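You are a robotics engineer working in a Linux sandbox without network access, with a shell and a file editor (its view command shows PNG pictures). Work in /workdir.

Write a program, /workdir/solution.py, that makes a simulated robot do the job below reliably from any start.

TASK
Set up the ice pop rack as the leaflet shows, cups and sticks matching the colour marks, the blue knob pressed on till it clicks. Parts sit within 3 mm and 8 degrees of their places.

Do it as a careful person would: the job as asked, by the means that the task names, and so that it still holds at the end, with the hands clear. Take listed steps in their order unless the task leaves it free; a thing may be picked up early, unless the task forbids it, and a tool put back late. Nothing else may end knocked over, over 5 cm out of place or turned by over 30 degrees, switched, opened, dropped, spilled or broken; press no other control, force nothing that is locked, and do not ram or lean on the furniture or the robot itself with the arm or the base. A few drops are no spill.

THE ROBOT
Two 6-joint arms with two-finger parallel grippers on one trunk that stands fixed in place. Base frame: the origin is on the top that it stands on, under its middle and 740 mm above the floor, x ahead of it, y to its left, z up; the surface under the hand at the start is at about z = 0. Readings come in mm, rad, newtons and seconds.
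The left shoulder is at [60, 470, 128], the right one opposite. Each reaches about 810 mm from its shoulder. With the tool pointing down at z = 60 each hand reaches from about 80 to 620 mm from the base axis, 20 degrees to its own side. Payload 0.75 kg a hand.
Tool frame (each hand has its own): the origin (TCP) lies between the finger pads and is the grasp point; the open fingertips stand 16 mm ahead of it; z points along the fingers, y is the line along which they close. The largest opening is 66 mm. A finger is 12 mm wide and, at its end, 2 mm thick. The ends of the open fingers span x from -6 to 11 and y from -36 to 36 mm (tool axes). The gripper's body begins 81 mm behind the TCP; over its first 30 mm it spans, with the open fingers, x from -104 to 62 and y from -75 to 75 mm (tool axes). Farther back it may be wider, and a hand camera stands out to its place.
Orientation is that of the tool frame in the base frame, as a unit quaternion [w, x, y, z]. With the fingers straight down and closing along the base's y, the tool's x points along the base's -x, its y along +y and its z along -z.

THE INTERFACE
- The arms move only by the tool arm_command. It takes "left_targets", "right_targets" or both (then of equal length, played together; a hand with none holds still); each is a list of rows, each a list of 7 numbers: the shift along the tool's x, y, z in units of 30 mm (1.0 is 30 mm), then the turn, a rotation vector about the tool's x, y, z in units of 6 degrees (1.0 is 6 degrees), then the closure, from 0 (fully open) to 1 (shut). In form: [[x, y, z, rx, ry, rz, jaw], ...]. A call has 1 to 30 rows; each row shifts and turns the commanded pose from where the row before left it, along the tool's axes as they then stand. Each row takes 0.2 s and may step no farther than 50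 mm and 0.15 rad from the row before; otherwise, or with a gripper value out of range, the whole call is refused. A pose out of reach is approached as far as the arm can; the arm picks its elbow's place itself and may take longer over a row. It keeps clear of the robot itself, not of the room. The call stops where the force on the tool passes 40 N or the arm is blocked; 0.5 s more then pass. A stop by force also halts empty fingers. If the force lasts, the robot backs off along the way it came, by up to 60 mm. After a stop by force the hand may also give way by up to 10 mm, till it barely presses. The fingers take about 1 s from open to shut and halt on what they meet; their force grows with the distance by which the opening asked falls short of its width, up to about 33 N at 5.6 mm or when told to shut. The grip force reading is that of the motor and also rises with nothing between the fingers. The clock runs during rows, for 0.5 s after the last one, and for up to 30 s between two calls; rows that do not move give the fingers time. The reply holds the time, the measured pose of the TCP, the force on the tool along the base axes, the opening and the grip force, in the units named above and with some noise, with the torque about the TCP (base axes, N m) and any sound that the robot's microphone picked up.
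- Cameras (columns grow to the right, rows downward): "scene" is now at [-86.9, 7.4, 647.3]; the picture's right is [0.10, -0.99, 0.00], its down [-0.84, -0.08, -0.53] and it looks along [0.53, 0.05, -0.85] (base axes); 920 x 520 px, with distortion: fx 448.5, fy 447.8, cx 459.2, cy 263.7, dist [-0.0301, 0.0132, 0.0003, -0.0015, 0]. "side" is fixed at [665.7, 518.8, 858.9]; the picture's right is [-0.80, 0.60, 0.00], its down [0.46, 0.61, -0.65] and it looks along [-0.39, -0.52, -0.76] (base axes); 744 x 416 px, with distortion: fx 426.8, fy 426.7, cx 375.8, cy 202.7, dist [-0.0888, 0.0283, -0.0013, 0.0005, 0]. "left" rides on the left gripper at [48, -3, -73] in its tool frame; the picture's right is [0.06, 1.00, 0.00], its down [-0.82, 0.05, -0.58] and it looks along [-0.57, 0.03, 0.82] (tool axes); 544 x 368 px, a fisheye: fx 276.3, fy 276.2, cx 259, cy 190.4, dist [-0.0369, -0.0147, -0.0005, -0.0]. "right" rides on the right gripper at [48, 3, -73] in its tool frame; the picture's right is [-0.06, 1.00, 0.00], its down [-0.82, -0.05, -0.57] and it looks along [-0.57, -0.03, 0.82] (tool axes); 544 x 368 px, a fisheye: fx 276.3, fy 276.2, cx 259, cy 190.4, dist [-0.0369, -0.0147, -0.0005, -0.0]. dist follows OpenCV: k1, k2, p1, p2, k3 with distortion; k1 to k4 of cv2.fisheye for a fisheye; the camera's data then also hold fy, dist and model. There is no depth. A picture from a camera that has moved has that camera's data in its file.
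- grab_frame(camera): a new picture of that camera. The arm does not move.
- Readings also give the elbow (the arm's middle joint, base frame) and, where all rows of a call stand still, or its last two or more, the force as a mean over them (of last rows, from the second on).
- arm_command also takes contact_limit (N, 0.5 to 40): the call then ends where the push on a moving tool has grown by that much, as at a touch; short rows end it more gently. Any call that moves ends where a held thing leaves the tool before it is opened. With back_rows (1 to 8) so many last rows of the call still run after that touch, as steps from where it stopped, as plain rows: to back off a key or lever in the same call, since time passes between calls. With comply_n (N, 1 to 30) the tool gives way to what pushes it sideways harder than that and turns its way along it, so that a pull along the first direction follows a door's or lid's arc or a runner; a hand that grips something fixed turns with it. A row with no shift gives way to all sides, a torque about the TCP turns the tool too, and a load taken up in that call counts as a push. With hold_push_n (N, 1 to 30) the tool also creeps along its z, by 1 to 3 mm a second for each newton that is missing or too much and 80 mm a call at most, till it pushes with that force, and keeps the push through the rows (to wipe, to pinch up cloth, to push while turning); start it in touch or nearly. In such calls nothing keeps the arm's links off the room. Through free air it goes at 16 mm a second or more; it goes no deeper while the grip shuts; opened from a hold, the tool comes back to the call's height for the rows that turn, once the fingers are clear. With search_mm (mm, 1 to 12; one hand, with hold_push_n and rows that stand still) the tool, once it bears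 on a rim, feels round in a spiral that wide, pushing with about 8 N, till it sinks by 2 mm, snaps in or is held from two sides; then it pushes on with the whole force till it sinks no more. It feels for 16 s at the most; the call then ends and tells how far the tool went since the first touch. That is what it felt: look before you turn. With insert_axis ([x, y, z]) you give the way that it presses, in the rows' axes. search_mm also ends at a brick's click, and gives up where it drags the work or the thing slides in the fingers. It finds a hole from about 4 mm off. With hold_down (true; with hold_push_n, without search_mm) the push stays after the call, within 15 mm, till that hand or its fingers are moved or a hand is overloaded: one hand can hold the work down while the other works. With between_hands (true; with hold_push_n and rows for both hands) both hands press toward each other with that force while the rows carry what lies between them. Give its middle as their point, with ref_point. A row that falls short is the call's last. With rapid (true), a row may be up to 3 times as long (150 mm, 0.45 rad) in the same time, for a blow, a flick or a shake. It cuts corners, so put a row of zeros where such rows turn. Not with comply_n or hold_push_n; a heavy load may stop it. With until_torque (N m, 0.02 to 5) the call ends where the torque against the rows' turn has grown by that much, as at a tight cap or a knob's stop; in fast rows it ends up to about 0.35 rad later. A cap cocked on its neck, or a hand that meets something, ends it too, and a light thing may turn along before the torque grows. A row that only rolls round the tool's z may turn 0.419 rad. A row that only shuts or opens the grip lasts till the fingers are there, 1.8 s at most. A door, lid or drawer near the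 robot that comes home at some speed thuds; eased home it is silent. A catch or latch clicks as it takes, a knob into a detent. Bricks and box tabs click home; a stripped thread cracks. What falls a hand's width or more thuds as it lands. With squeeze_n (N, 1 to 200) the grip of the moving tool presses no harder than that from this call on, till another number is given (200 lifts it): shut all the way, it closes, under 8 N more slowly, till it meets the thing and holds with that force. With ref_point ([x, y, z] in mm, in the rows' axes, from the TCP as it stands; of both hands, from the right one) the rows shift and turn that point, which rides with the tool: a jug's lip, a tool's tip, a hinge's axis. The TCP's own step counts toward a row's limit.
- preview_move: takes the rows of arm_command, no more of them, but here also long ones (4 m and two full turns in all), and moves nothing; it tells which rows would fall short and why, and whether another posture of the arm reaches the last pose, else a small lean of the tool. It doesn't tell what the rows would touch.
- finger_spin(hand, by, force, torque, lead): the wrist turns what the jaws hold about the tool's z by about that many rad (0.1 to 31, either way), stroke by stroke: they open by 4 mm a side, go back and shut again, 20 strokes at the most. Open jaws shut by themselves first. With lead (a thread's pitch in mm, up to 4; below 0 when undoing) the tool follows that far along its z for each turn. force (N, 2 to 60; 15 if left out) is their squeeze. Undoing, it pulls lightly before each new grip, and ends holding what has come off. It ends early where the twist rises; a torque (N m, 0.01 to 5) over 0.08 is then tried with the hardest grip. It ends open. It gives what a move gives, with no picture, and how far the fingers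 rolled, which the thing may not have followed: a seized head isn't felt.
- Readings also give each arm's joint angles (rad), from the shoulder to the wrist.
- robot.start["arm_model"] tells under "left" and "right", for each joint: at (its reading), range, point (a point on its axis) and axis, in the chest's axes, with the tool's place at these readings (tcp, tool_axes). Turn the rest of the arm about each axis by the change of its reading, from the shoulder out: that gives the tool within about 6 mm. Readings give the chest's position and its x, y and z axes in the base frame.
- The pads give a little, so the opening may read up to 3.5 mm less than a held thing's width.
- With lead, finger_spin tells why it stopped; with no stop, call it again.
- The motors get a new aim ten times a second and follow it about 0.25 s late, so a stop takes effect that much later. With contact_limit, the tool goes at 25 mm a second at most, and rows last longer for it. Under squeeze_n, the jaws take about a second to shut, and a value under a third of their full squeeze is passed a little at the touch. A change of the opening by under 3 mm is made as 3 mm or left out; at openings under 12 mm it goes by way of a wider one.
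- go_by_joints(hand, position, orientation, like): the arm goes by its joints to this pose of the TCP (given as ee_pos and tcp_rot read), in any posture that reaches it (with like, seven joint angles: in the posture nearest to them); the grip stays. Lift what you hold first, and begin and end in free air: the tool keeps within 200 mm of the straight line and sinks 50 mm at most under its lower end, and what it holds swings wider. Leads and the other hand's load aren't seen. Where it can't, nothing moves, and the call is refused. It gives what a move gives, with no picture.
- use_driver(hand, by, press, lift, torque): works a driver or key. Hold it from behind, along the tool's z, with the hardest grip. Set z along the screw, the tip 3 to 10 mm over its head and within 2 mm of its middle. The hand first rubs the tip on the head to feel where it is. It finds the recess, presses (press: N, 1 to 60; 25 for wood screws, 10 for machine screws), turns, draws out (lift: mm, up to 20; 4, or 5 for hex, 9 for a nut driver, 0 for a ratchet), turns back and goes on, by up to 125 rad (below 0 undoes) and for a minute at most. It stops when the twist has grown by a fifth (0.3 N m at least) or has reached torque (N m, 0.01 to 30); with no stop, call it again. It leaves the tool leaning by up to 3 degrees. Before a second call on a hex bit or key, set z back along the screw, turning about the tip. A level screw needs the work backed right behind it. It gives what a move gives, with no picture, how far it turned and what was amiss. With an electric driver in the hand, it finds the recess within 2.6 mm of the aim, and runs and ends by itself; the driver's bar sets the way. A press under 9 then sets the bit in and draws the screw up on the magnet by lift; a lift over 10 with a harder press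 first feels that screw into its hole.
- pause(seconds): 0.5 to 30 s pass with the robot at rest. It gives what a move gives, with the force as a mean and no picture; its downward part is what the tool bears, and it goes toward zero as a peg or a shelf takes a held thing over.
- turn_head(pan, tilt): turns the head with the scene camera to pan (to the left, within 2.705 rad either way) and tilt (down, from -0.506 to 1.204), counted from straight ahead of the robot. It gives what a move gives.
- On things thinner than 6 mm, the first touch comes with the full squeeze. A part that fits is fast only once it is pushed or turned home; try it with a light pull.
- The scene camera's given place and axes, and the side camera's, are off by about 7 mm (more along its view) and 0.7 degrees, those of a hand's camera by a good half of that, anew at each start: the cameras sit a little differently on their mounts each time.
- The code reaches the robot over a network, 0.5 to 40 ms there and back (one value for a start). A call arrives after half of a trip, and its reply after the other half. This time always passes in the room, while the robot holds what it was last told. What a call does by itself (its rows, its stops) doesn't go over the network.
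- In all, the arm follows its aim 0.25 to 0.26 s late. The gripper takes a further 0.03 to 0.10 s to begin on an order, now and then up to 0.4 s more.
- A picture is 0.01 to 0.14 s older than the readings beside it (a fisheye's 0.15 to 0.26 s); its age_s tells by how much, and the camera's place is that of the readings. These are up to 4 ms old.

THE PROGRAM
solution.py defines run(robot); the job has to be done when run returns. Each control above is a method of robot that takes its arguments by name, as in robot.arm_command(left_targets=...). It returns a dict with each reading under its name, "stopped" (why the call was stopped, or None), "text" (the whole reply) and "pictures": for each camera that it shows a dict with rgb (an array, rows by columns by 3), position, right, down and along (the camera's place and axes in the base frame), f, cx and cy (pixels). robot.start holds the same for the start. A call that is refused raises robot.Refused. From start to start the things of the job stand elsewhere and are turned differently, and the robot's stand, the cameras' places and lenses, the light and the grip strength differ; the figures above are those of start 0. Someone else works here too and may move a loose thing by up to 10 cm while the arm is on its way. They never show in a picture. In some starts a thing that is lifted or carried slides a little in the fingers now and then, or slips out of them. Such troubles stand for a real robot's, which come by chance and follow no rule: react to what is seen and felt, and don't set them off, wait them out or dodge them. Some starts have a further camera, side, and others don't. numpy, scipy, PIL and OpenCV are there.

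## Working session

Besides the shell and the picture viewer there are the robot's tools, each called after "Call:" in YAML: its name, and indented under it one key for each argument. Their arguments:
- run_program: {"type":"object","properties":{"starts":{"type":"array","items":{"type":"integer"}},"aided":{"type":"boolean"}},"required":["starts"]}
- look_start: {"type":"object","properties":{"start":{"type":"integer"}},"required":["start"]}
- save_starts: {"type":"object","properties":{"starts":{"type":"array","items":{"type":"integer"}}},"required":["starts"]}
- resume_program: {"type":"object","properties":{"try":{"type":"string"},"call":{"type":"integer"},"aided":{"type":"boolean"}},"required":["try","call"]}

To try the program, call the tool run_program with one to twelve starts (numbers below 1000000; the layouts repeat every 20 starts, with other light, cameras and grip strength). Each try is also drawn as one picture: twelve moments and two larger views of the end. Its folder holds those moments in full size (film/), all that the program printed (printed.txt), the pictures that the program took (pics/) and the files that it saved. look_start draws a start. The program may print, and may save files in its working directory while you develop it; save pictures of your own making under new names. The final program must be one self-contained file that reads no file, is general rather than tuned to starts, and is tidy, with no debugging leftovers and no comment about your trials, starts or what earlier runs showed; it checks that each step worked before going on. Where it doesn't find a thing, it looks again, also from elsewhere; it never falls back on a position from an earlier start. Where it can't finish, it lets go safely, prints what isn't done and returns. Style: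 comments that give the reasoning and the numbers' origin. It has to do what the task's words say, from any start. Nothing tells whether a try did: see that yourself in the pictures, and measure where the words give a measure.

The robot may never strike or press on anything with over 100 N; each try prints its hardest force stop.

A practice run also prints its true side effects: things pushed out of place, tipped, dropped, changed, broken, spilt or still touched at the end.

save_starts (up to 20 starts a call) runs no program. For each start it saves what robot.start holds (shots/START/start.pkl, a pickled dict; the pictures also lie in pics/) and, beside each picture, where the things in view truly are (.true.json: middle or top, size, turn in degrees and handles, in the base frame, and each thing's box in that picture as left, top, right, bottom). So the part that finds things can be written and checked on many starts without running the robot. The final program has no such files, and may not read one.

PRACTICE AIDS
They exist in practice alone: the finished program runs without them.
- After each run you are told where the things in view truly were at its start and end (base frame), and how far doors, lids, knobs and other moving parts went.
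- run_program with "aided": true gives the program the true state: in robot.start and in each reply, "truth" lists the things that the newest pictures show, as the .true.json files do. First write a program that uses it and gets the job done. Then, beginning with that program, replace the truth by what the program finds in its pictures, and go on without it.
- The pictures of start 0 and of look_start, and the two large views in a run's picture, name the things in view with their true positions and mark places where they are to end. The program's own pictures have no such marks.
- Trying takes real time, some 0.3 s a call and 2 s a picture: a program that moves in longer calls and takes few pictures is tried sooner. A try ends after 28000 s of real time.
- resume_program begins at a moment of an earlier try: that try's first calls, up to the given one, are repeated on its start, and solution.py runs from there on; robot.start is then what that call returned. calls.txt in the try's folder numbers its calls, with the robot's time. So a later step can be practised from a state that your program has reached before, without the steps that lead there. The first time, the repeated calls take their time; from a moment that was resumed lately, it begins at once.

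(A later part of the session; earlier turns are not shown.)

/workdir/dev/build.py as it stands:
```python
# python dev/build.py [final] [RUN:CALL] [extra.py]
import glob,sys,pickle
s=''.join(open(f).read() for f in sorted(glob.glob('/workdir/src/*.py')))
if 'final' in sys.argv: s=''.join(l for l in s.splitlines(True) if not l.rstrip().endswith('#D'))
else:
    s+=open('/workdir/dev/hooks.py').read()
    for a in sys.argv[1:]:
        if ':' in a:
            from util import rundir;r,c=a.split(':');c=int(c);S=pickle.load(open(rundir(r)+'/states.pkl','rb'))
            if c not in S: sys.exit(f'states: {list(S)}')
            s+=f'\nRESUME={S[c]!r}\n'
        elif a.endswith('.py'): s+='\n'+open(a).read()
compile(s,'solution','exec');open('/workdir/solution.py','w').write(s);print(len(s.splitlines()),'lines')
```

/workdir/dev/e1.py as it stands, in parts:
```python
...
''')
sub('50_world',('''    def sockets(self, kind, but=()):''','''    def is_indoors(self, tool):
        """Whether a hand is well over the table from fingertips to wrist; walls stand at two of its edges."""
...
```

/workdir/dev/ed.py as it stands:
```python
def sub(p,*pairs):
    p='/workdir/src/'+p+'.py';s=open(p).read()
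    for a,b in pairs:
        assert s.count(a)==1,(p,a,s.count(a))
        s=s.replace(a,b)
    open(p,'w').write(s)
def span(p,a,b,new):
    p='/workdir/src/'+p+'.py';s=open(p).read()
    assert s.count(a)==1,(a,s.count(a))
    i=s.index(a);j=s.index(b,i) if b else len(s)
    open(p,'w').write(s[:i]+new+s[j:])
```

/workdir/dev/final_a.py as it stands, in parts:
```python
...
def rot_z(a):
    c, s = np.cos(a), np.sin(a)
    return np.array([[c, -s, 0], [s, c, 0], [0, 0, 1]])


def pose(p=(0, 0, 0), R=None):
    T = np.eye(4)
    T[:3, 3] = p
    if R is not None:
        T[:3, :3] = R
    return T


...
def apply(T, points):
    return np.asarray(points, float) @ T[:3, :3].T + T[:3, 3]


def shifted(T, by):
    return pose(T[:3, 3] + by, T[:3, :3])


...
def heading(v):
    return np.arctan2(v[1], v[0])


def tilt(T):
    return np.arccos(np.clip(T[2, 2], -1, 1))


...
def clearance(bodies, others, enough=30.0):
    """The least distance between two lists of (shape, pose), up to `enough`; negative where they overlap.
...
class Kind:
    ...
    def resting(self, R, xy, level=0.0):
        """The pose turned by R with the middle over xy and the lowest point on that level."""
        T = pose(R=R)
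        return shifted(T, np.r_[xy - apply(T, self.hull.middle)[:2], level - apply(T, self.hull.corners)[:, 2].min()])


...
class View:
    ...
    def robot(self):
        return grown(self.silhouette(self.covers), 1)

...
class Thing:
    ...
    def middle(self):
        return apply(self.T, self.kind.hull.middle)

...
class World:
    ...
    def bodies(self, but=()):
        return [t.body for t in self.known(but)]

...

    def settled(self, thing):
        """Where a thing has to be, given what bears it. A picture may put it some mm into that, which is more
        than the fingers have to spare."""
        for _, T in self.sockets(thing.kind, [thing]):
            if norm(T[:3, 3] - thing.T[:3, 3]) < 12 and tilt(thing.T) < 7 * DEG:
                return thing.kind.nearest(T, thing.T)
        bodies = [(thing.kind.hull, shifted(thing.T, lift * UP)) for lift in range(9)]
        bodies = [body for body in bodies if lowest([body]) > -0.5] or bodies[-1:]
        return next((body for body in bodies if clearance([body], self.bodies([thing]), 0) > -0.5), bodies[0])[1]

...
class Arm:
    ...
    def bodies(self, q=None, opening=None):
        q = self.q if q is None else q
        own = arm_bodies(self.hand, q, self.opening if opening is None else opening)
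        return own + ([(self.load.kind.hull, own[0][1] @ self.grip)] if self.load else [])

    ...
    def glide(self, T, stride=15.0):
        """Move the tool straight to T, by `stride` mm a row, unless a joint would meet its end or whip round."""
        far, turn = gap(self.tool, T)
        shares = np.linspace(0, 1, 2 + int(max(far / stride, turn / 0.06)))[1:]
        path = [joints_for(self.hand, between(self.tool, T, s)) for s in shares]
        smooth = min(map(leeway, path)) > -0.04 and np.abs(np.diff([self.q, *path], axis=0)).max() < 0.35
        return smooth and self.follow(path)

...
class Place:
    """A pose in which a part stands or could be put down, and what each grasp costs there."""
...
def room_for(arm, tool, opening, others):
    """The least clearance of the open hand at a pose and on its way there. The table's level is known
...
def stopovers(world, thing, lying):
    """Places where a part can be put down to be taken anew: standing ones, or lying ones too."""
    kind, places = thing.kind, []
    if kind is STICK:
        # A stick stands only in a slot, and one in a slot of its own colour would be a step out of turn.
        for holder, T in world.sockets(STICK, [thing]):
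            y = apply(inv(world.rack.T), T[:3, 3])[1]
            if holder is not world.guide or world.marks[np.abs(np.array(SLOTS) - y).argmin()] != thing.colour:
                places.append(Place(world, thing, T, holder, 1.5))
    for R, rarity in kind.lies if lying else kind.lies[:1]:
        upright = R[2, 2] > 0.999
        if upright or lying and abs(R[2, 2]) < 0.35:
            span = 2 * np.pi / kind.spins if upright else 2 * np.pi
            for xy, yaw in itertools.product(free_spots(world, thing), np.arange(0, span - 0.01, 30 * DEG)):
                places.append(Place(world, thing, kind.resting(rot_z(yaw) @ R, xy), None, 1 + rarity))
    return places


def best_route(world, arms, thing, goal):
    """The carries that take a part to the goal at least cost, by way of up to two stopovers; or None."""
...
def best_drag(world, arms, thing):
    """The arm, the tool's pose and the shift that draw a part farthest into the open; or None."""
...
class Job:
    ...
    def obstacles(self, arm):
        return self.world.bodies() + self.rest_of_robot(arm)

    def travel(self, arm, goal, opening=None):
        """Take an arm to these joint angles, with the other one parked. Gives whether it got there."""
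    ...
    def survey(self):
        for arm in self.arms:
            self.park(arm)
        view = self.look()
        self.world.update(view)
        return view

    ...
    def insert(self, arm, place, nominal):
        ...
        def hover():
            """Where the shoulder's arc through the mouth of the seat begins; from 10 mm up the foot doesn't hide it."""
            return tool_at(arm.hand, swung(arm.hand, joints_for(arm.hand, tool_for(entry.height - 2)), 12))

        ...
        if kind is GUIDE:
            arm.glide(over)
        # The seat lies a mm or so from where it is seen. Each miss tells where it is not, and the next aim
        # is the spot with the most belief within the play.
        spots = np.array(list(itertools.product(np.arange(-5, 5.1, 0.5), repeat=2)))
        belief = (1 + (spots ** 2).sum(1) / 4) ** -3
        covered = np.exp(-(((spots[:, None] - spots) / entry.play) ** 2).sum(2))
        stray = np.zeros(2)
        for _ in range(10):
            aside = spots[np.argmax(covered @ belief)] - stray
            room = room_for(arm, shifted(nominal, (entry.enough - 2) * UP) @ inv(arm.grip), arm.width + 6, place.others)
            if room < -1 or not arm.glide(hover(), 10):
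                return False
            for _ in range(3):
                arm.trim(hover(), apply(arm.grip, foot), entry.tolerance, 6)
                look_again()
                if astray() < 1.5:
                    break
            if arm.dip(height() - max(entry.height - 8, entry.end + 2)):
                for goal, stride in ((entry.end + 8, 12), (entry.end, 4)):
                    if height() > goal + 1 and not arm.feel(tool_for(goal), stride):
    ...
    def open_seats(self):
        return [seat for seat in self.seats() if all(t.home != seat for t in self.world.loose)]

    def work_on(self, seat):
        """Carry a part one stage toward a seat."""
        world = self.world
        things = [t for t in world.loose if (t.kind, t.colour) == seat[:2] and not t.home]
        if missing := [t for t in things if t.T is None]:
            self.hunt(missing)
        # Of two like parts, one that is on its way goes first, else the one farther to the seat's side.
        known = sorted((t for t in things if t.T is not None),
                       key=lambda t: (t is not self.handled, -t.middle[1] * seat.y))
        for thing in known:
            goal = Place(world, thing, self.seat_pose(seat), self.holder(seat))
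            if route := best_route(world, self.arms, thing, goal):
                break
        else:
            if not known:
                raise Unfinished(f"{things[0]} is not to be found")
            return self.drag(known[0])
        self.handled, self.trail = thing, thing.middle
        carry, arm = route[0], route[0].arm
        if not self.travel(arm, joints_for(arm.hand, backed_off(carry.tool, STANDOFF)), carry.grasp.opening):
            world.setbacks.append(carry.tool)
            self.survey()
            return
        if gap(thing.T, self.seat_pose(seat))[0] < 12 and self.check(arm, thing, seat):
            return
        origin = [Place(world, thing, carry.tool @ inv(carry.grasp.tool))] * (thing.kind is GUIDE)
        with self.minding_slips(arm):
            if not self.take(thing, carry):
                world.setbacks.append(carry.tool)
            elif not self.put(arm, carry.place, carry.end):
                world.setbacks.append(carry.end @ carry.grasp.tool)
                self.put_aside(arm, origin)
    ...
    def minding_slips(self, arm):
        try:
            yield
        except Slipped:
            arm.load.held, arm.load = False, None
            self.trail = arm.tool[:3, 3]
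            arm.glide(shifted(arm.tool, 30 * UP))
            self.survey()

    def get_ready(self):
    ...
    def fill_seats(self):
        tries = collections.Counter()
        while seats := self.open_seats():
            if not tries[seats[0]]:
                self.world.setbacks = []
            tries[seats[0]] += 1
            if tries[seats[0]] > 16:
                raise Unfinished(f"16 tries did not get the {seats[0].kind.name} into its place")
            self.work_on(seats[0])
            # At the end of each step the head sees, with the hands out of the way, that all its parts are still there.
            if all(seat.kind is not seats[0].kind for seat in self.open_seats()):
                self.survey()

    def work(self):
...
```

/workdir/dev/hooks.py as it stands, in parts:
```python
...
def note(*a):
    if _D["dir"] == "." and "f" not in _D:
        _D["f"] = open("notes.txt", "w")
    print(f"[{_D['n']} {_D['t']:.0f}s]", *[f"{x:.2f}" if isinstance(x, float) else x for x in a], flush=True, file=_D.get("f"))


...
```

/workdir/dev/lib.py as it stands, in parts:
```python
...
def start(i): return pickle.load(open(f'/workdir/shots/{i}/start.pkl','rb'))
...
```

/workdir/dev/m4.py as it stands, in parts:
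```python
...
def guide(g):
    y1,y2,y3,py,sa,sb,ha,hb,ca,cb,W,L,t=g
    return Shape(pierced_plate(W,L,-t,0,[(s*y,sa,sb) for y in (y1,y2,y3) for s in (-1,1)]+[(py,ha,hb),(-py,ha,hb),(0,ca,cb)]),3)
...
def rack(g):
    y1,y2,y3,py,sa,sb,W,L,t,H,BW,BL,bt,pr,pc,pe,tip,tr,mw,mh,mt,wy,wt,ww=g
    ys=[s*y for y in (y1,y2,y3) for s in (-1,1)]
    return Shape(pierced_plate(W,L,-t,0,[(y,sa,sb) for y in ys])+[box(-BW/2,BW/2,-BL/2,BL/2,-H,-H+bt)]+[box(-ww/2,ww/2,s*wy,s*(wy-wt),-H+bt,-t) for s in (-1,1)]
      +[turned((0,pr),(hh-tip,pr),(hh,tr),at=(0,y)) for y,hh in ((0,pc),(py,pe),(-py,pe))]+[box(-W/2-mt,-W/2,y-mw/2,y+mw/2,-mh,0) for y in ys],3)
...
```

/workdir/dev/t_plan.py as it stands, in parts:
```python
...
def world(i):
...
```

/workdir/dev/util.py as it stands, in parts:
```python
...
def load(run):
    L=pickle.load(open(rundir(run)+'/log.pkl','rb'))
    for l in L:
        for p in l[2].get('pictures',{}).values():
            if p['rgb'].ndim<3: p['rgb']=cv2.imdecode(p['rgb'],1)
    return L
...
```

View /tmp/a.png

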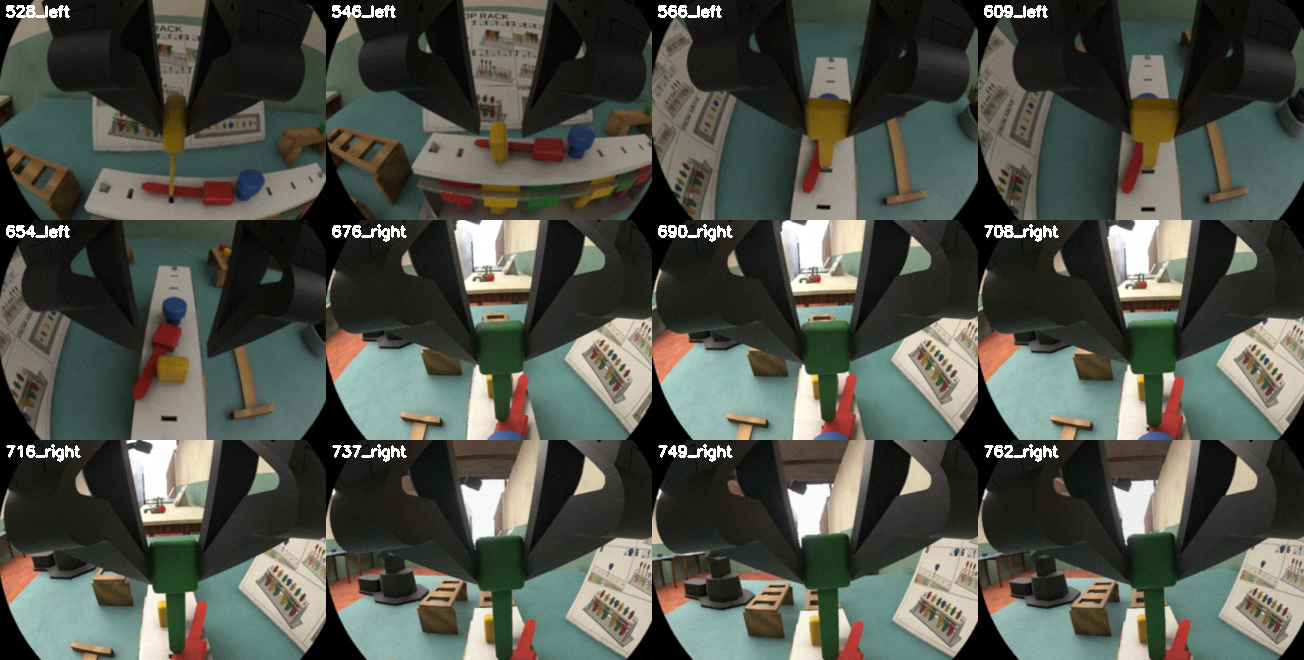

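Call:
resume_program:
  try: "029_start156"
  call: 348
  aided: true

```text
start 156: the program ran to its end; ended at 504 s after 6 calls; force stops 0; side effects: ip stick1 is still touched; picture: runs/030_start156/film.png
truly, at the start (base frame, mm): red ice pop cup middle [483.0, 229.0, 37.0], turned -80.0 degrees; red ice pop stick middle [227.0, -319.0, 48.0], turned -91.0 degrees; yellow ice pop cup middle [165.0, 257.0, 37.0], turned 28.0 degrees; yellow ice pop stick middle [540.0, -176.0, 48.0], turned -87.0 degrees; green ice pop cup middle [465.0, -77.0, 37.0], turned -169.0 degrees; green ice pop stick middle [229.0, -215.0, 48.0], turned -91.0 degrees; yellow ice pop cup middle [489.0, 330.0, 37.0], turned -2.0 degrees; yellow ice pop stick middle [228.0, -267.0, 48.0], turned -91.0 degrees; green ice pop cup middle [469.0, 481.0, 37.0], turned 113.0 degrees; green ice pop stick middle [546.0, -280.0, 48.0], turned -87.0 degrees; red ice pop cup middle [154.0, 161.0, 37.0], turned -116.0 degrees; red ice pop stick middle [543.0, -228.0, 48.0], turned -87.0 degrees; stick guide middle [255.0, 50.0, 18.0], turned -90.0 degrees; lock knob middle [320.0, -32.0, 13.0], turned 8.0 degrees; wooden rest middle [255.0, 50.0, 7.0], turned -90.0 degrees; cup rest middle [270.0, 355.0, 33.0], turned -90.0 degrees
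truly, at the end (base frame, mm): red ice pop cup middle [380.0, 158.0, 49.0], turned -90.0 degrees; red ice pop stick middle [227.0, -319.0, 48.0], turned -91.0 degrees; yellow ice pop cup middle [380.0, 19.0, 49.0], turned 90.0 degrees; yellow ice pop stick middle [380.0, -20.0, 136.0], turned -90.0 degrees; green ice pop cup middle [380.0, -20.0, 49.0], turned -90.0 degrees; green ice pop stick middle [229.0, -215.0, 48.0], turned -91.0 degrees; yellow ice pop cup middle [379.0, 120.0, 49.0], turned -90.0 degrees; yellow ice pop stick middle [228.0, -267.0, 48.0], turned -91.0 degrees; green ice pop cup middle [380.0, 82.0, 49.0], turned 89.0 degrees; green ice pop stick middle [546.0, -280.0, 48.0], turned -87.0 degrees; red ice pop cup middle [379.0, -58.0, 49.0], turned -90.0 degrees; red ice pop stick middle [375.0, 109.0, 100.0], turned -114.0 degrees; stick guide middle [380.0, 50.0, 90.0], turned -90.0 degrees; lock knob middle [380.0, 50.0, 108.0], turned -37.0 degrees; wooden rest middle [255.0, 50.0, 7.0], turned -90.0 degrees; cup rest middle [270.0, 355.0, 33.0], turned -90.0 degrees
time_s: 501.4
left_ee_pos: [243.5, 473.0, 230.8]
left_tcp_rot: [-0.013, 0.017, 1.0, 0.011]
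left_contact_force: [3.7, 0.1, 0.1]
left_torque: [-0.07, -0.05, -0.02]
left_width: 37.8
left_finger_force: 0.0
left_joint angles: [0.007, -0.565, 0.0, 2.08, -0.021, 1.655, -0.03]
left_elbow: [-51.0, 471.1, 413.1]
right_ee_pos: [381.6, -21.6, 165.3]
right_tcp_rot: [-0.104, 0.699, -0.698, -0.118]
right_contact_force: [-5.9, -7.8, 6.5]
right_torque: [-0.22, 0.07, 0.07]
right_width: 22.8
right_finger_force: 33.5
right_joint angles: [0.871, 0.541, 0.0, 1.028, 0.222, 1.347, -0.728]
right_elbow: [191.8, -312.9, 354.8]
right joints allow a turn about the tool's z of: [3.665, -2.269]
chest position: [-0.1, 0.1, 127.9]
chest axes: [[1.0, 0.0, 0.0001], [0.0, 1.0, 0.0], [-0.0001, 0.0, 1.0]]
head pan, tilt: [0.248, 0.888]
None [('red ice pop stick', [227.0, -319.0, 48.0], 0), ('red ice pop stick', [375.0, 109.0, 100.0], 90), ('stick guide', [380.0, 50.0, 90.0], 0)]
None [('red ice pop stick', [227.0, -319.0, 48.0], 0), ('red ice pop stick', [375.0, 109.0, 100.0], 90), ('stick guide', [380.0, 50.0, 90.0], 0)]
None [('red ice pop stick', [227.0, -319.0, 48.0], 0), ('red ice pop stick', [375.0, 109.0, 100.0], 90), ('stick guide', [380.0, 50.0, 90.0], 0)]
```

```bash
cd /workdir; cat > solution.py <<'EOF'
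def run(robot):
    print(robot.start["right_ee_pos"], robot.start["right_contact_force"], robot.start["stopped"], robot.start.get("heard"))
    for k in range(3):
        r = robot.grab_frame(camera="scene")
        print([(t["name"][:3], t["centre"], t["tilt"], t["yaw"]) for t in (r["truth"]["things"] if isinstance(r["truth"], dict) else r["truth"]) if "stick" in t["name"] and t["centre"][2] > 60])
        robot.pause(seconds=1)
EOF
```

```text
(no output)
```

Call:
resume_program:
  try: "029_start156"
  call: 345
  aided: true

```text
start 156: the program ran to its end; ended at 503 s after 6 calls; force stops 0; side effects: ip stick1 is still touched; picture: runs/031_start156/film.png
truly, at the start (base frame, mm): red ice pop cup middle [483.0, 229.0, 37.0], turned -80.0 degrees; red ice pop stick middle [227.0, -319.0, 48.0], turned -91.0 degrees; yellow ice pop cup middle [165.0, 257.0, 37.0], turned 28.0 degrees; yellow ice pop stick middle [540.0, -176.0, 48.0], turned -87.0 degrees; green ice pop cup middle [465.0, -77.0, 37.0], turned -169.0 degrees; green ice pop stick middle [229.0, -215.0, 48.0], turned -91.0 degrees; yellow ice pop cup middle [489.0, 330.0, 37.0], turned -2.0 degrees; yellow ice pop stick middle [228.0, -267.0, 48.0], turned -91.0 degrees; green ice pop cup middle [469.0, 481.0, 37.0], turned 113.0 degrees; green ice pop stick middle [546.0, -280.0, 48.0], turned -87.0 degrees; red ice pop cup middle [154.0, 161.0, 37.0], turned -116.0 degrees; red ice pop stick middle [543.0, -228.0, 48.0], turned -87.0 degrees; stick guide middle [255.0, 50.0, 18.0], turned -90.0 degrees; lock knob middle [320.0, -32.0, 13.0], turned 8.0 degrees; wooden rest middle [255.0, 50.0, 7.0], turned -90.0 degrees; cup rest middle [270.0, 355.0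, 33.0], turned -90.0 degrees
truly, at the end (base frame, mm): red ice pop cup middle [380.0, 158.0, 49.0], turned -90.0 degrees; red ice pop stick middle [227.0, -319.0, 48.0], turned -91.0 degrees; yellow ice pop cup middle [380.0, 19.0, 49.0], turned 90.0 degrees; yellow ice pop stick middle [380.0, -19.0, 136.0], turned -90.0 degrees; green ice pop cup middle [380.0, -20.0, 49.0], turned -90.0 degrees; green ice pop stick middle [229.0, -215.0, 48.0], turned -91.0 degrees; yellow ice pop cup middle [379.0, 120.0, 49.0], turned -90.0 degrees; yellow ice pop stick middle [228.0, -267.0, 48.0], turned -91.0 degrees; green ice pop cup middle [380.0, 83.0, 49.0], turned 90.0 degrees; green ice pop stick middle [546.0, -280.0, 48.0], turned -87.0 degrees; red ice pop cup middle [379.0, -58.0, 49.0], turned -90.0 degrees; red ice pop stick middle [379.0, 159.0, 80.0], turned -90.0 degrees; stick guide middle [380.0, 51.0, 90.0], turned -90.0 degrees; lock knob middle [380.0, 50.0, 108.0], turned -37.0 degrees; wooden rest middle [255.0, 50.0, 7.0], turned -90.0 degrees; cup rest middle [270.0, 355.0, 33.0], turned -90.0 degrees
[380.9, -22.4, 169.3] [-5.0, -6.3, 2.6] None None
[('yel', [379.0, -19.0, 136.0], 1, -90.0), ('red', [379.0, 159.0, 80.0], 0, -90.0), ('sti', [380.0, 51.0, 90.0], 0, -90.0)]
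[('yel', [380.0, -19.0, 136.0], 1, -90.0), ('red', [379.0, 159.0, 80.0], 0, -90.0), ('sti', [380.0, 51.0, 90.0], 0, -90.0)]
[('yel', [380.0, -19.0, 136.0], 1, -90.0), ('red', [379.0, 159.0, 80.0], 0, -90.0), ('sti', [380.0, 51.0, 90.0], 0, -90.0)]
```

```bash
cd /workdir; cp dev/final_a.py solution.py; cat dev/t_drop.py; cat dev/lib.py | head -30; cat dev/util.py | head -40; cat dev/py
```

```text
# python t_drop.py kind N layouts... : routes for a part that has fallen somewhere between its start and its seat
import sys,time
from t_plan import *
kindname,N=sys.argv[1],int(sys.argv[2])
for i in map(int,sys.argv[3:]):
    w,arms=world(i);rng=np.random.default_rng(i)
    seats=[(CUP,c,y,12,w.rack) for c,y in zip(w.marks,SLOTS)]+[(GUIDE,'pale',0,20,w.rack),(KNOB,'blue',0,46,w.guide)]+[(STICK,c,y,48,w.guide) for c,y in zip(w.marks,SLOTS)]
    for kind,c,y,z,holder in seats:
        ts=[t for t in w.loose if t.kind is kind and t.colour==c and not t.home];T=w.rack.T@pose((0,y,z))
        t=max(ts,key=lambda t:t.middle[1])
        if kind.name==kindname:
            a=t.middle[:2]
            for k in range(N):
                while 1:
                    xy=a+(T[:2,3]-a)*rng.uniform()+rng.normal(0,40,2)
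                    R=kind.lies[rng.choice({'stick':[0],'cup':[1,1,1,2,3],'knob':[1,1,2],'guide':[0]}[kindname])][0]
                    t.T=kind.resting(rot_z(rng.uniform(0,7))@R,xy)
                    room=clearance([t.body],w.bodies([t]),60)
                    if room>1: break
                t0=time.time();out=f'{i} {y} {np.round(xy)} tilt {tilt(t.T)/DEG:.0f} head {heading(t.T[:,2])/DEG:.0f} room {room:.0f}';w.setbacks=[]
                for n in range(5):
                    r=best_route(w,arms,t,Place(w,t,T,holder))
                    if r or n==4: break
                    t1=time.time();d=best_drag(w,arms,t)
                    if not d: break
                    w.setbacks.append(d[1]);t.T=shifted(t.T,d[2]);out+=f' DRAG {d[0].hand[0]} {np.round(t.middle[:2])} ({time.time()-t1:.0f}s)'
                print(out,f'{time.time()-t0:.0f}s','NONE' if not r else ' > '.join(f"{c.arm.hand[0]}{c.grasp.width}@{c.grasp.lean/DEG:.0f}->{c.place.holder.kind.name if c.place.holder else round(tilt(c.end)/DEG)}" for c in r)+f'({sum(c.cost for c in r):.0f})',flush=True)
        t.T=T;t.home=True
import os; os.environ["OPENBLAS_NUM_THREADS"]="1"
import glob as _g
for _f in sorted(_g.glob('/workdir/src/*.py')): exec(compile(open(_f).read(),_f,'exec'))
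exec(open('/workdir/dev/hooks.py').read());_D['dir']=None
from util import *
np.set_printoptions(suppress=True,linewidth=200,precision=2)
def overlay(sights,scale=2,flip=True,crop=None):
    v=sights[0][0];im=cv2.resize(v.rgb,None,fx=scale,fy=scale,interpolation=cv2.INTER_CUBIC)
    for s in sights:
        e=Edges(s,3)
        if not len(e.points): continue
        g,b=e.choose(s.seen,1.0)
        for p,bb in zip(e.start,b):
            cv2.circle(im,tuple(int(round(x)) for x in ((p+.5)*scale-.5)*8),7,(255,0,255) if bb<.3 else (0,0,255),-1,cv2.LINE_AA,3)
    if crop is not None: im=im[max(0,int(crop[1]*scale)):int(crop[3]*scale),max(0,int(crop[0]*scale)):int(crop[2]*scale)]
    return im[::-1,::-1] if flip and v.fisheye else im
def painted(v):
    col=dict(table=(0,90,90),pale=(220,220,220),wood=(150,90,20),red=(255,0,0),yellow=(255,255,0),green=(0,255,0),blue=(0,80,255))
    return sum(v.paint(c)[...,None]*np.array(k) for c,k in col.items()).clip(0,255).astype(np.uint8)
from basic import q2R
def read_pose(r,h): return pose(r[h+'_ee_pos'],Rotation.from_quat(np.roll(r[h+'_tcp_rot'],-1)).as_matrix())
def start(i): return pickle.load(open(f'/workdir/shots/{i}/start.pkl','rb'))
def truth(i):
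    T={}
    for f in glob.glob(f'/workdir/shots/{i}/pics/*.true.json'):
        for t in json.load(open(f))['things']: T[(t['name'],tuple(t['centre']))]=t
    return list(T.values())
import pickle,cv2,numpy as np,glob,json
def rundir(run):
    r,*s=str(run).split('/')
    return sorted(glob.glob(f'/workdir/runs/{int(r):03d}_start{s[0] if s else "*"}'))[0]
def load(run):
    L=pickle.load(open(rundir(run)+'/log.pkl','rb'))
    for l in L:
        for p in l[2].get('pictures',{}).values():
            if p['rgb'].ndim<3: p['rgb']=cv2.imdecode(p['rgb'],1)
    return L
def shots(log):
    out=[];last=log[0][2]
    for i,(n,k,r,note) in enumerate(log):
        if 'left_ee_pos' in r: last=r
        if n=='grab_frame': out.append((k['camera'],r['pictures'][k['camera']],last,r.get('truth'),i))
    return out
def sheet(ims,cols,path='/tmp/a.png',scale=1,labels=None):
    ims=[cv2.resize(np.ascontiguousarray(i),None,fx=scale,fy=scale,interpolation=cv2.INTER_CUBIC if scale>1 else cv2.INTER_AREA) for i in ims]
    if labels is not None:
        for i,l in zip(ims,labels): cv2.putText(i,str(l),(5,18),0,.6,(255,255,255),2)
    h=max(i.shape[0] for i in ims);w=max(i.shape[1] for i in ims)
    rows=-(-len(ims)//cols);S=np.zeros((rows*h,cols*w,3),np.uint8)
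    for k,i in enumerate(ims): S[k//cols*h:k//cols*h+i.shape[0],k%cols*w:k%cols*w+i.shape[1]]=i
    cv2.imwrite(path,S[...,::-1])
def plots(panels,cols,path='/tmp/a.png',size=(700,170)):
    """panels: list of (title,[(x,y),...])"""
    ims=[];C=[(0,0,200),(220,0,0),(0,150,0),(200,120,0)]
    for title,ss in panels:
        im=np.full((size[1],size[0],3),255,np.uint8);X=np.concatenate([s[0] for s in ss]);Y=np.concatenate([s[1] for s in ss])
        x0,x1=X.min(),X.max();y0,y1=np.percentile(Y,[.5,99.5])
        for (x,y),c in zip(ss,C*3):
            for a,b in zip(x,y): cv2.circle(im,(int(10+(a-x0)/(x1-x0+1e-9)*(size[0]-20)),int(size[1]-8-(b-y0)/(y1-y0+1e-9)*(size[1]-16))),1,c,-1)
        cv2.putText(im,f'{title} x {x0:.0f}..{x1:.0f} y {y0:.1f}..{y1:.1f}',(5,12),0,.45,(0,0,0),1);im[-1]=im[:,-1]=0;ims.append(im)
    sheet(ims,cols,path)
#!/bin/bash
# runs a script with dev/ on the path
cd /workdir/dev; PYTHONPATH=/workdir/dev:$PYTHONPATH exec python "$@"
```

```bash
cd /workdir; cat > dev/t_onguide.py <<'EOF'
# python t_onguide.py N layouts... : routes for a seated stick that has jumped out and lies on the guide
import sys,time
from t_plan import *
N=int(sys.argv[1])
for i in map(int,sys.argv[2:]):
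    w,arms=world(i);rng=np.random.default_rng(i)
    seats=[(CUP,c,y,12,w.rack) for c,y in zip(w.marks,SLOTS)]+[(GUIDE,'pale',0,20,w.rack),(KNOB,'blue',0,46,w.guide)]+[(STICK,c,y,48,w.guide) for c,y in zip(w.marks,SLOTS)]
    for kind,c,y,z,holder in seats:
        ts=[t for t in w.loose if t.kind is kind and t.colour==c and not t.home];T=w.rack.T@pose((0,y,z))
        t=max(ts,key=lambda t:t.middle[1])
        if kind is STICK and y in (108,70,-32):
            for k in range(N):
                while 1:
                    xy=T[:2,3]+rng.normal(0,(10,40))
                    t.T=kind.resting(rot_z(rng.normal(0,.5)+np.pi*rng.integers(2))@kind.lies[0][0],xy,94)
                    hd=apply(inv(w.guide.T),apply(t.T,(0,0,-20)))
                    if clearance([t.body],w.bodies([t,w.guide]),60)>0.5 and abs(hd[0])<22 and abs(hd[1])<135: break
                t0=time.time();out=f'{i} {y} {np.round(xy)} head {heading(t.T[:,2])/DEG:.0f}';w.setbacks=[]
                for n in range(3):
                    r=best_route(w,arms,t,Place(w,t,T,holder))
                    if r or n==2: break
                    t1=time.time();d=best_drag(w,arms,t)
                    if not d: break
                    w.setbacks.append(d[1]);t.T=shifted(t.T,d[2]);out+=f' DRAG {d[0].hand[0]} {np.round(t.middle[:2])} ({time.time()-t1:.0f}s)'
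                print(out,f'{time.time()-t0:.0f}s','NONE' if not r else ' > '.join(f"{c.arm.hand[0]}{c.grasp.width}@{c.grasp.lean/DEG:.0f}->{c.place.holder.kind.name if c.place.holder else round(tilt(c.end)/DEG)}" for c in r)+f'({sum(c.cost for c in r):.0f})',flush=True)
        t.T=T;t.home=True
EOF
(timeout 550 dev/py t_onguide.py 3 16 0 > /tmp/o1.txt 2>&1 &) ; timeout 550 dev/py t_onguide.py 3 1 13 > /tmp/o2.txt 2>&1; sleep 20; cat /tmp/o1.txt /tmp/o2.txt
```

```text
16 108 [376. 101.] head 70 0s l24@40->guide(9)
16 108 [371. 150.] head -58 7s l24@90->90 > l24@50->guide(11)
16 108 [388.  90.] head -56 8s l10.8@90->90 > l24@50->guide(14)
16 70 [378. 106.] head -69 9s l24@100->90 > l24@50->guide(11)
16 70 [403. 121.] head -99 8s l24@90->90 > l24@50->guide(11)
16 70 [370. 106.] head 107 8s l24@-100->90 > l24@50->guide(12)
16 -32 [378. -38.] head 125 9s l24@-80->90 > r24@50->guide(12)
16 -32 [389.  17.] head -117 8s r24@50->guide(11)
16 -32 [374. -31.] head -130 7s r24@50->guide(11)
0 108 [322.  72.] head -53 0s r24@30->guide(9)
0 108 [336.  30.] head -126 10s l24@-90->90 > l24@50->guide(12)
0 108 [315.  29.] head -106 10s l24@-90->90 > l24@50->guide(12)
0 70 [341.  -7.] head -80 10s l10.8@100->90 > l24@50->guide(14)
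0 70 [328. -10.] head 64 10s r24@100->90 > l24@50->guide(12)
0 70 [342. -30.] head 133 7s l24@60->guide(12)
0 -32 [ 334. -134.] head 101 11s r24@90->90 > r24@50->guide(11)
0 -32 [ 323. -129.] head -40 0s r24@30->guide(9)
0 -32 [314. -57.] head -73 0s r24@40->guide(9)
1 108 [383.  28.] head 85 0s l24@40->guide(9)
1 108 [380.  66.] head -29 7s l24@100->90 > l24@50->guide(12)
1 108 [385.  36.] head -137 0s r24@30->guide(9)
1 70 [378.  -1.] head 107 8s l24@-80->90 > l24@50->guide(12)
1 70 [390.   7.] head 67 8s r24@110->90 > l24@50->guide(13)
1 70 [382. -16.] head -133 7s r10.8@-80->90 > l24@50->guide(14)
1 -32 [ 377. -111.] head -86 0s r24@40->guide(9)
1 -32 [381. -90.] head -114 0s r24@40->guide(9)
1 -32 [382. -72.] head -123 7s r24@50->guide(11)
13 108 [376. -52.] head -69 9s r24@50->guide > r24@10->guide(11)
13 108 [ 372. -114.] head -42 10s r10.8@-90->90 > l24@50->guide(14)
13 108 [372. -56.] head -60 9s r24@-80->90 > l24@50->guide(12)
13 70 [ 366. -101.] head 69 7s l24@-50->guide(13)
13 70 [376. -93.] head 73 9s r24@100->90 > r24@50->guide(12)
13 70 [ 370. -123.] head 55 9s r24@90->90 > r24@50->guide(11)
13 -32 [ 377. -218.] head 64 9s r24@90->90 > r24@50->guide(11)
13 -32 [ 391. -219.] head 69 9s r24@90->90 > r24@50->guide(11)
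13 -32 [ 377. -196.] head 27 10s r10.8@90->90 > r24@50->guide(14)
```

```bash
cd /workdir/dev; cat > _e.py <<'EOF'
from ed import *
sub('50_world',
('''    def settled(self, thing):
''','''    def is_covered(self, thing, T):
        """Whether a part has come to lie where this one is to go."""
        strays = [t.body for t in self.known([thing]) if t.kind in (CUP, STICK, KNOB) and not t.home]
        return clearance([(thing.kind.hull, T)], strays, 2) < 2

    def settled(self, thing):
'''))
sub('70_plan',
('''            if holder is not world.guide or world.marks[np.abs(np.array(SLOTS) - y).argmin()] != thing.colour:
''','''            own = holder is world.guide and world.marks[np.abs(np.array(SLOTS) - y).argmin()] == thing.colour
            if not own and not world.is_covered(thing, T):
'''))
sub('80_job',
('''        for _ in range(10):
            aside = spots''','''        for misses in range(10):
            if kind is STICK and misses in (3, 6):
                # A seated stick may have sprung out and be lying on this slot, hidden by the held one.
                back = arm.q
                self.survey()
                if self.world.is_covered(arm.load, nominal) or not self.travel(arm, back):
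                    note("COVERED")  #D
                    return False
            aside = spots'''),
('''            room = room_for(arm, shifted(nominal, (entry.enough - 2) * UP) @ inv(arm.grip), arm.width + 6, place.others)
            if room < -1 or not arm.glide(hover(), 10):
''','''            deepest = shifted(nominal, (entry.enough - 2) * UP) @ inv(arm.grip)
            if room_for(arm, deepest, arm.width + 6, self.obstacles(arm)) < -1 or not arm.glide(hover(), 10):
'''),
('''        # Of two like parts, one that is on its way goes first, else the one farther to the seat's side.
        known = sorted((t for t in things if t.T is not None),
                       key=lambda t: (t is not self.handled, -t.middle[1] * seat.y))
        for thing in known:
''','''        # Of two like parts, one that is on its way goes first, else the one farther to the seat's side.
        # One that lies on the rack can't be left there.
        known = sorted((t for t in things if t.T is not None),
                       key=lambda t: (t is not self.handled, -t.middle[1] * seat.y))
        known = [t for t in known if t.middle[2] > DECK] or known
        for thing in known:
'''),
('''            world.setbacks.append(carry.tool)
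            self.survey()
            return
''','''            world.setbacks.append(carry.tool)
            return
'''),
('''            arm.glide(shifted(arm.tool, 30 * UP))
            self.survey()
''','''            arm.glide(shifted(arm.tool, 30 * UP))
'''),
('''            # At the end of each step the head sees, with the hands out of the way, that all its parts are still there.
            if all(seat.kind is not seats[0].kind for seat in self.open_seats()):
                self.survey()
''','''            # With the hands out of the way, the head sees whether the parts are all still where they were left.
            self.survey()
'''))
EOF
python _e.py; cd ..; python dev/build.py; awk 'length>120 && !/#D$/' src/*.py
```

```text
2315 lines
```

Call:
run_program:
  starts: [156]

```text
start 156: the program ran to its end; ended at 923 s after 664 calls; force stops 0; side effects: none; picture: runs/032_start156/film.png
truly, at the start (base frame, mm): red ice pop cup middle [483.0, 229.0, 37.0], turned -80.0 degrees; red ice pop stick middle [227.0, -319.0, 48.0], turned -91.0 degrees; yellow ice pop cup middle [165.0, 257.0, 37.0], turned 28.0 degrees; yellow ice pop stick middle [540.0, -176.0, 48.0], turned -87.0 degrees; green ice pop cup middle [465.0, -77.0, 37.0], turned -169.0 degrees; green ice pop stick middle [229.0, -215.0, 48.0], turned -91.0 degrees; yellow ice pop cup middle [489.0, 330.0, 37.0], turned -2.0 degrees; yellow ice pop stick middle [228.0, -267.0, 48.0], turned -91.0 degrees; green ice pop cup middle [469.0, 481.0, 37.0], turned 113.0 degrees; green ice pop stick middle [546.0, -280.0, 48.0], turned -87.0 degrees; red ice pop cup middle [154.0, 161.0, 37.0], turned -116.0 degrees; red ice pop stick middle [543.0, -228.0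, 48.0], turned -87.0 degrees; stick guide middle [255.0, 50.0, 18.0], turned -90.0 degrees; lock knob middle [320.0, -32.0, 13.0], turned 8.0 degrees; wooden rest middle [255.0, 50.0, 7.0], turned -90.0 degrees; cup rest middle [270.0, 355.0, 33.0], turned -90.0 degrees
truly, at the end (base frame, mm): red ice pop cup middle [379.0, 158.0, 49.0], turned -90.0 degrees; red ice pop stick middle [381.0, -59.0, 80.0], turned -90.0 degrees; yellow ice pop cup middle [380.0, 19.0, 49.0], turned 90.0 degrees; yellow ice pop stick middle [380.0, 121.0, 80.0], turned -90.0 degrees; green ice pop cup middle [380.0, -20.0, 49.0], turned -91.0 degrees; green ice pop stick middle [380.0, 82.0, 80.0], turned -90.0 degrees; yellow ice pop cup middle [380.0, 120.0, 49.0], turned -90.0 degrees; yellow ice pop stick middle [381.0, 18.0, 80.0], turned -90.0 degrees; green ice pop cup middle [379.0, 83.0, 49.0], turned 90.0 degrees; green ice pop stick middle [381.0, -21.0, 80.0], turned -89.0 degrees; red ice pop cup middle [379.0, -58.0, 49.0], turned -90.0 degrees; red ice pop stick middle [380.0, 159.0, 80.0], turned -90.0 degrees; stick guide middle [380.0, 50.0, 90.0], turned -90.0 degrees; lock knob middle [380.0, 50.0, 108.0], turned -33.0 degrees; cup rest middle [270.0, 355.0, 33.0], turned -90.0 degrees; cup rest middle [385.0, 355.0, 33.0], turned -90.0 degrees
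The rack is set up.
```

```bash
cd /workdir; python dev/t_trouble.py 32; grep -E "=====" runs/032_start156/notes.txt | cut -c1-150 | sed -n 8,20p; grep -c "survey lost \[\]" runs/032_start156/notes.txt; grep "survey lost \['" runs/032_start156/notes.txt; sed -n 384,393p runs/029_start156/calls.txt | tr '\n' ';'; python -c "
import pickle;print(list(pickle.load(open('runs/032_start156/states.pkl','rb'))))"
```

```text
# 032_start156 16 stages 8 held back [664 922s]
   [444 632s] the green stick [ 234.89 -215.88 47.54] 32 [('right', 24, 30, 4.1)]
          held back 3 times
[232 362s] ===== the knob [325.32 -32.12  12.04] 0 [('left', 26, 20, 0.3)]
[268 409s] ===== the red stick [ 548.25 -227.52   47.99] 108 [('right', 24, 20, 1.0), ('left', 24, 20, 0.6)]
[337 490s] ===== the red stick [383.3   16.85  81.69] 108 [('left', 24, 20, 0.6)]
[367 532s] ===== the yellow stick [ 545.93 -175.52   47.43] 70 [('right', 24, 20, 0.8), ('left', 24, 20, 1.0)]
[413 590s] ===== the yellow stick [382.18 -20.28  83.1 ] 70 [('left', 24, 20, 1.0)]
[444 632s] ===== the green stick [ 234.89 -215.88   47.54] 32 [('right', 24, 30, 4.1)]
[514 725s] ===== the yellow stick [ 232.21 -269.32   47.98] -32 [('right', 24, 20, 0.9)]
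[551 774s] ===== the green stick [ 550.13 -278.89   48.39] -70 [('right', 24, 20, 0.6)]
[581 817s] ===== the red stick [ 224.25 -328.28   48.44] -108 [('right', 24, 10, 0.2)]
[649 896s] ===== review the red stick -108 right 24 10 0.20
[651 902s] ===== review the green stick -70 right 24 20 0.60
[653 904s] ===== review the yellow stick -32 left 24 20 0.60
[656 912s] ===== review the green stick 32 left 24 10 0.20
19
384 534.9 s arm_command;385 536.0 s arm_command;386 537.2 s arm_command;387 539.1 s arm_command;388 541.2 s arm_command;389 545.6 s arm_command;390 550.2 s arm_command;391 550.2 s grab_frame;392 552.3 s arm_command;393 552.3 s grab_frame;[18, 49, 77, 106, 139, 166, 201, 232, 268, 337, 367, 413, 444, 514, 551, 581]
```

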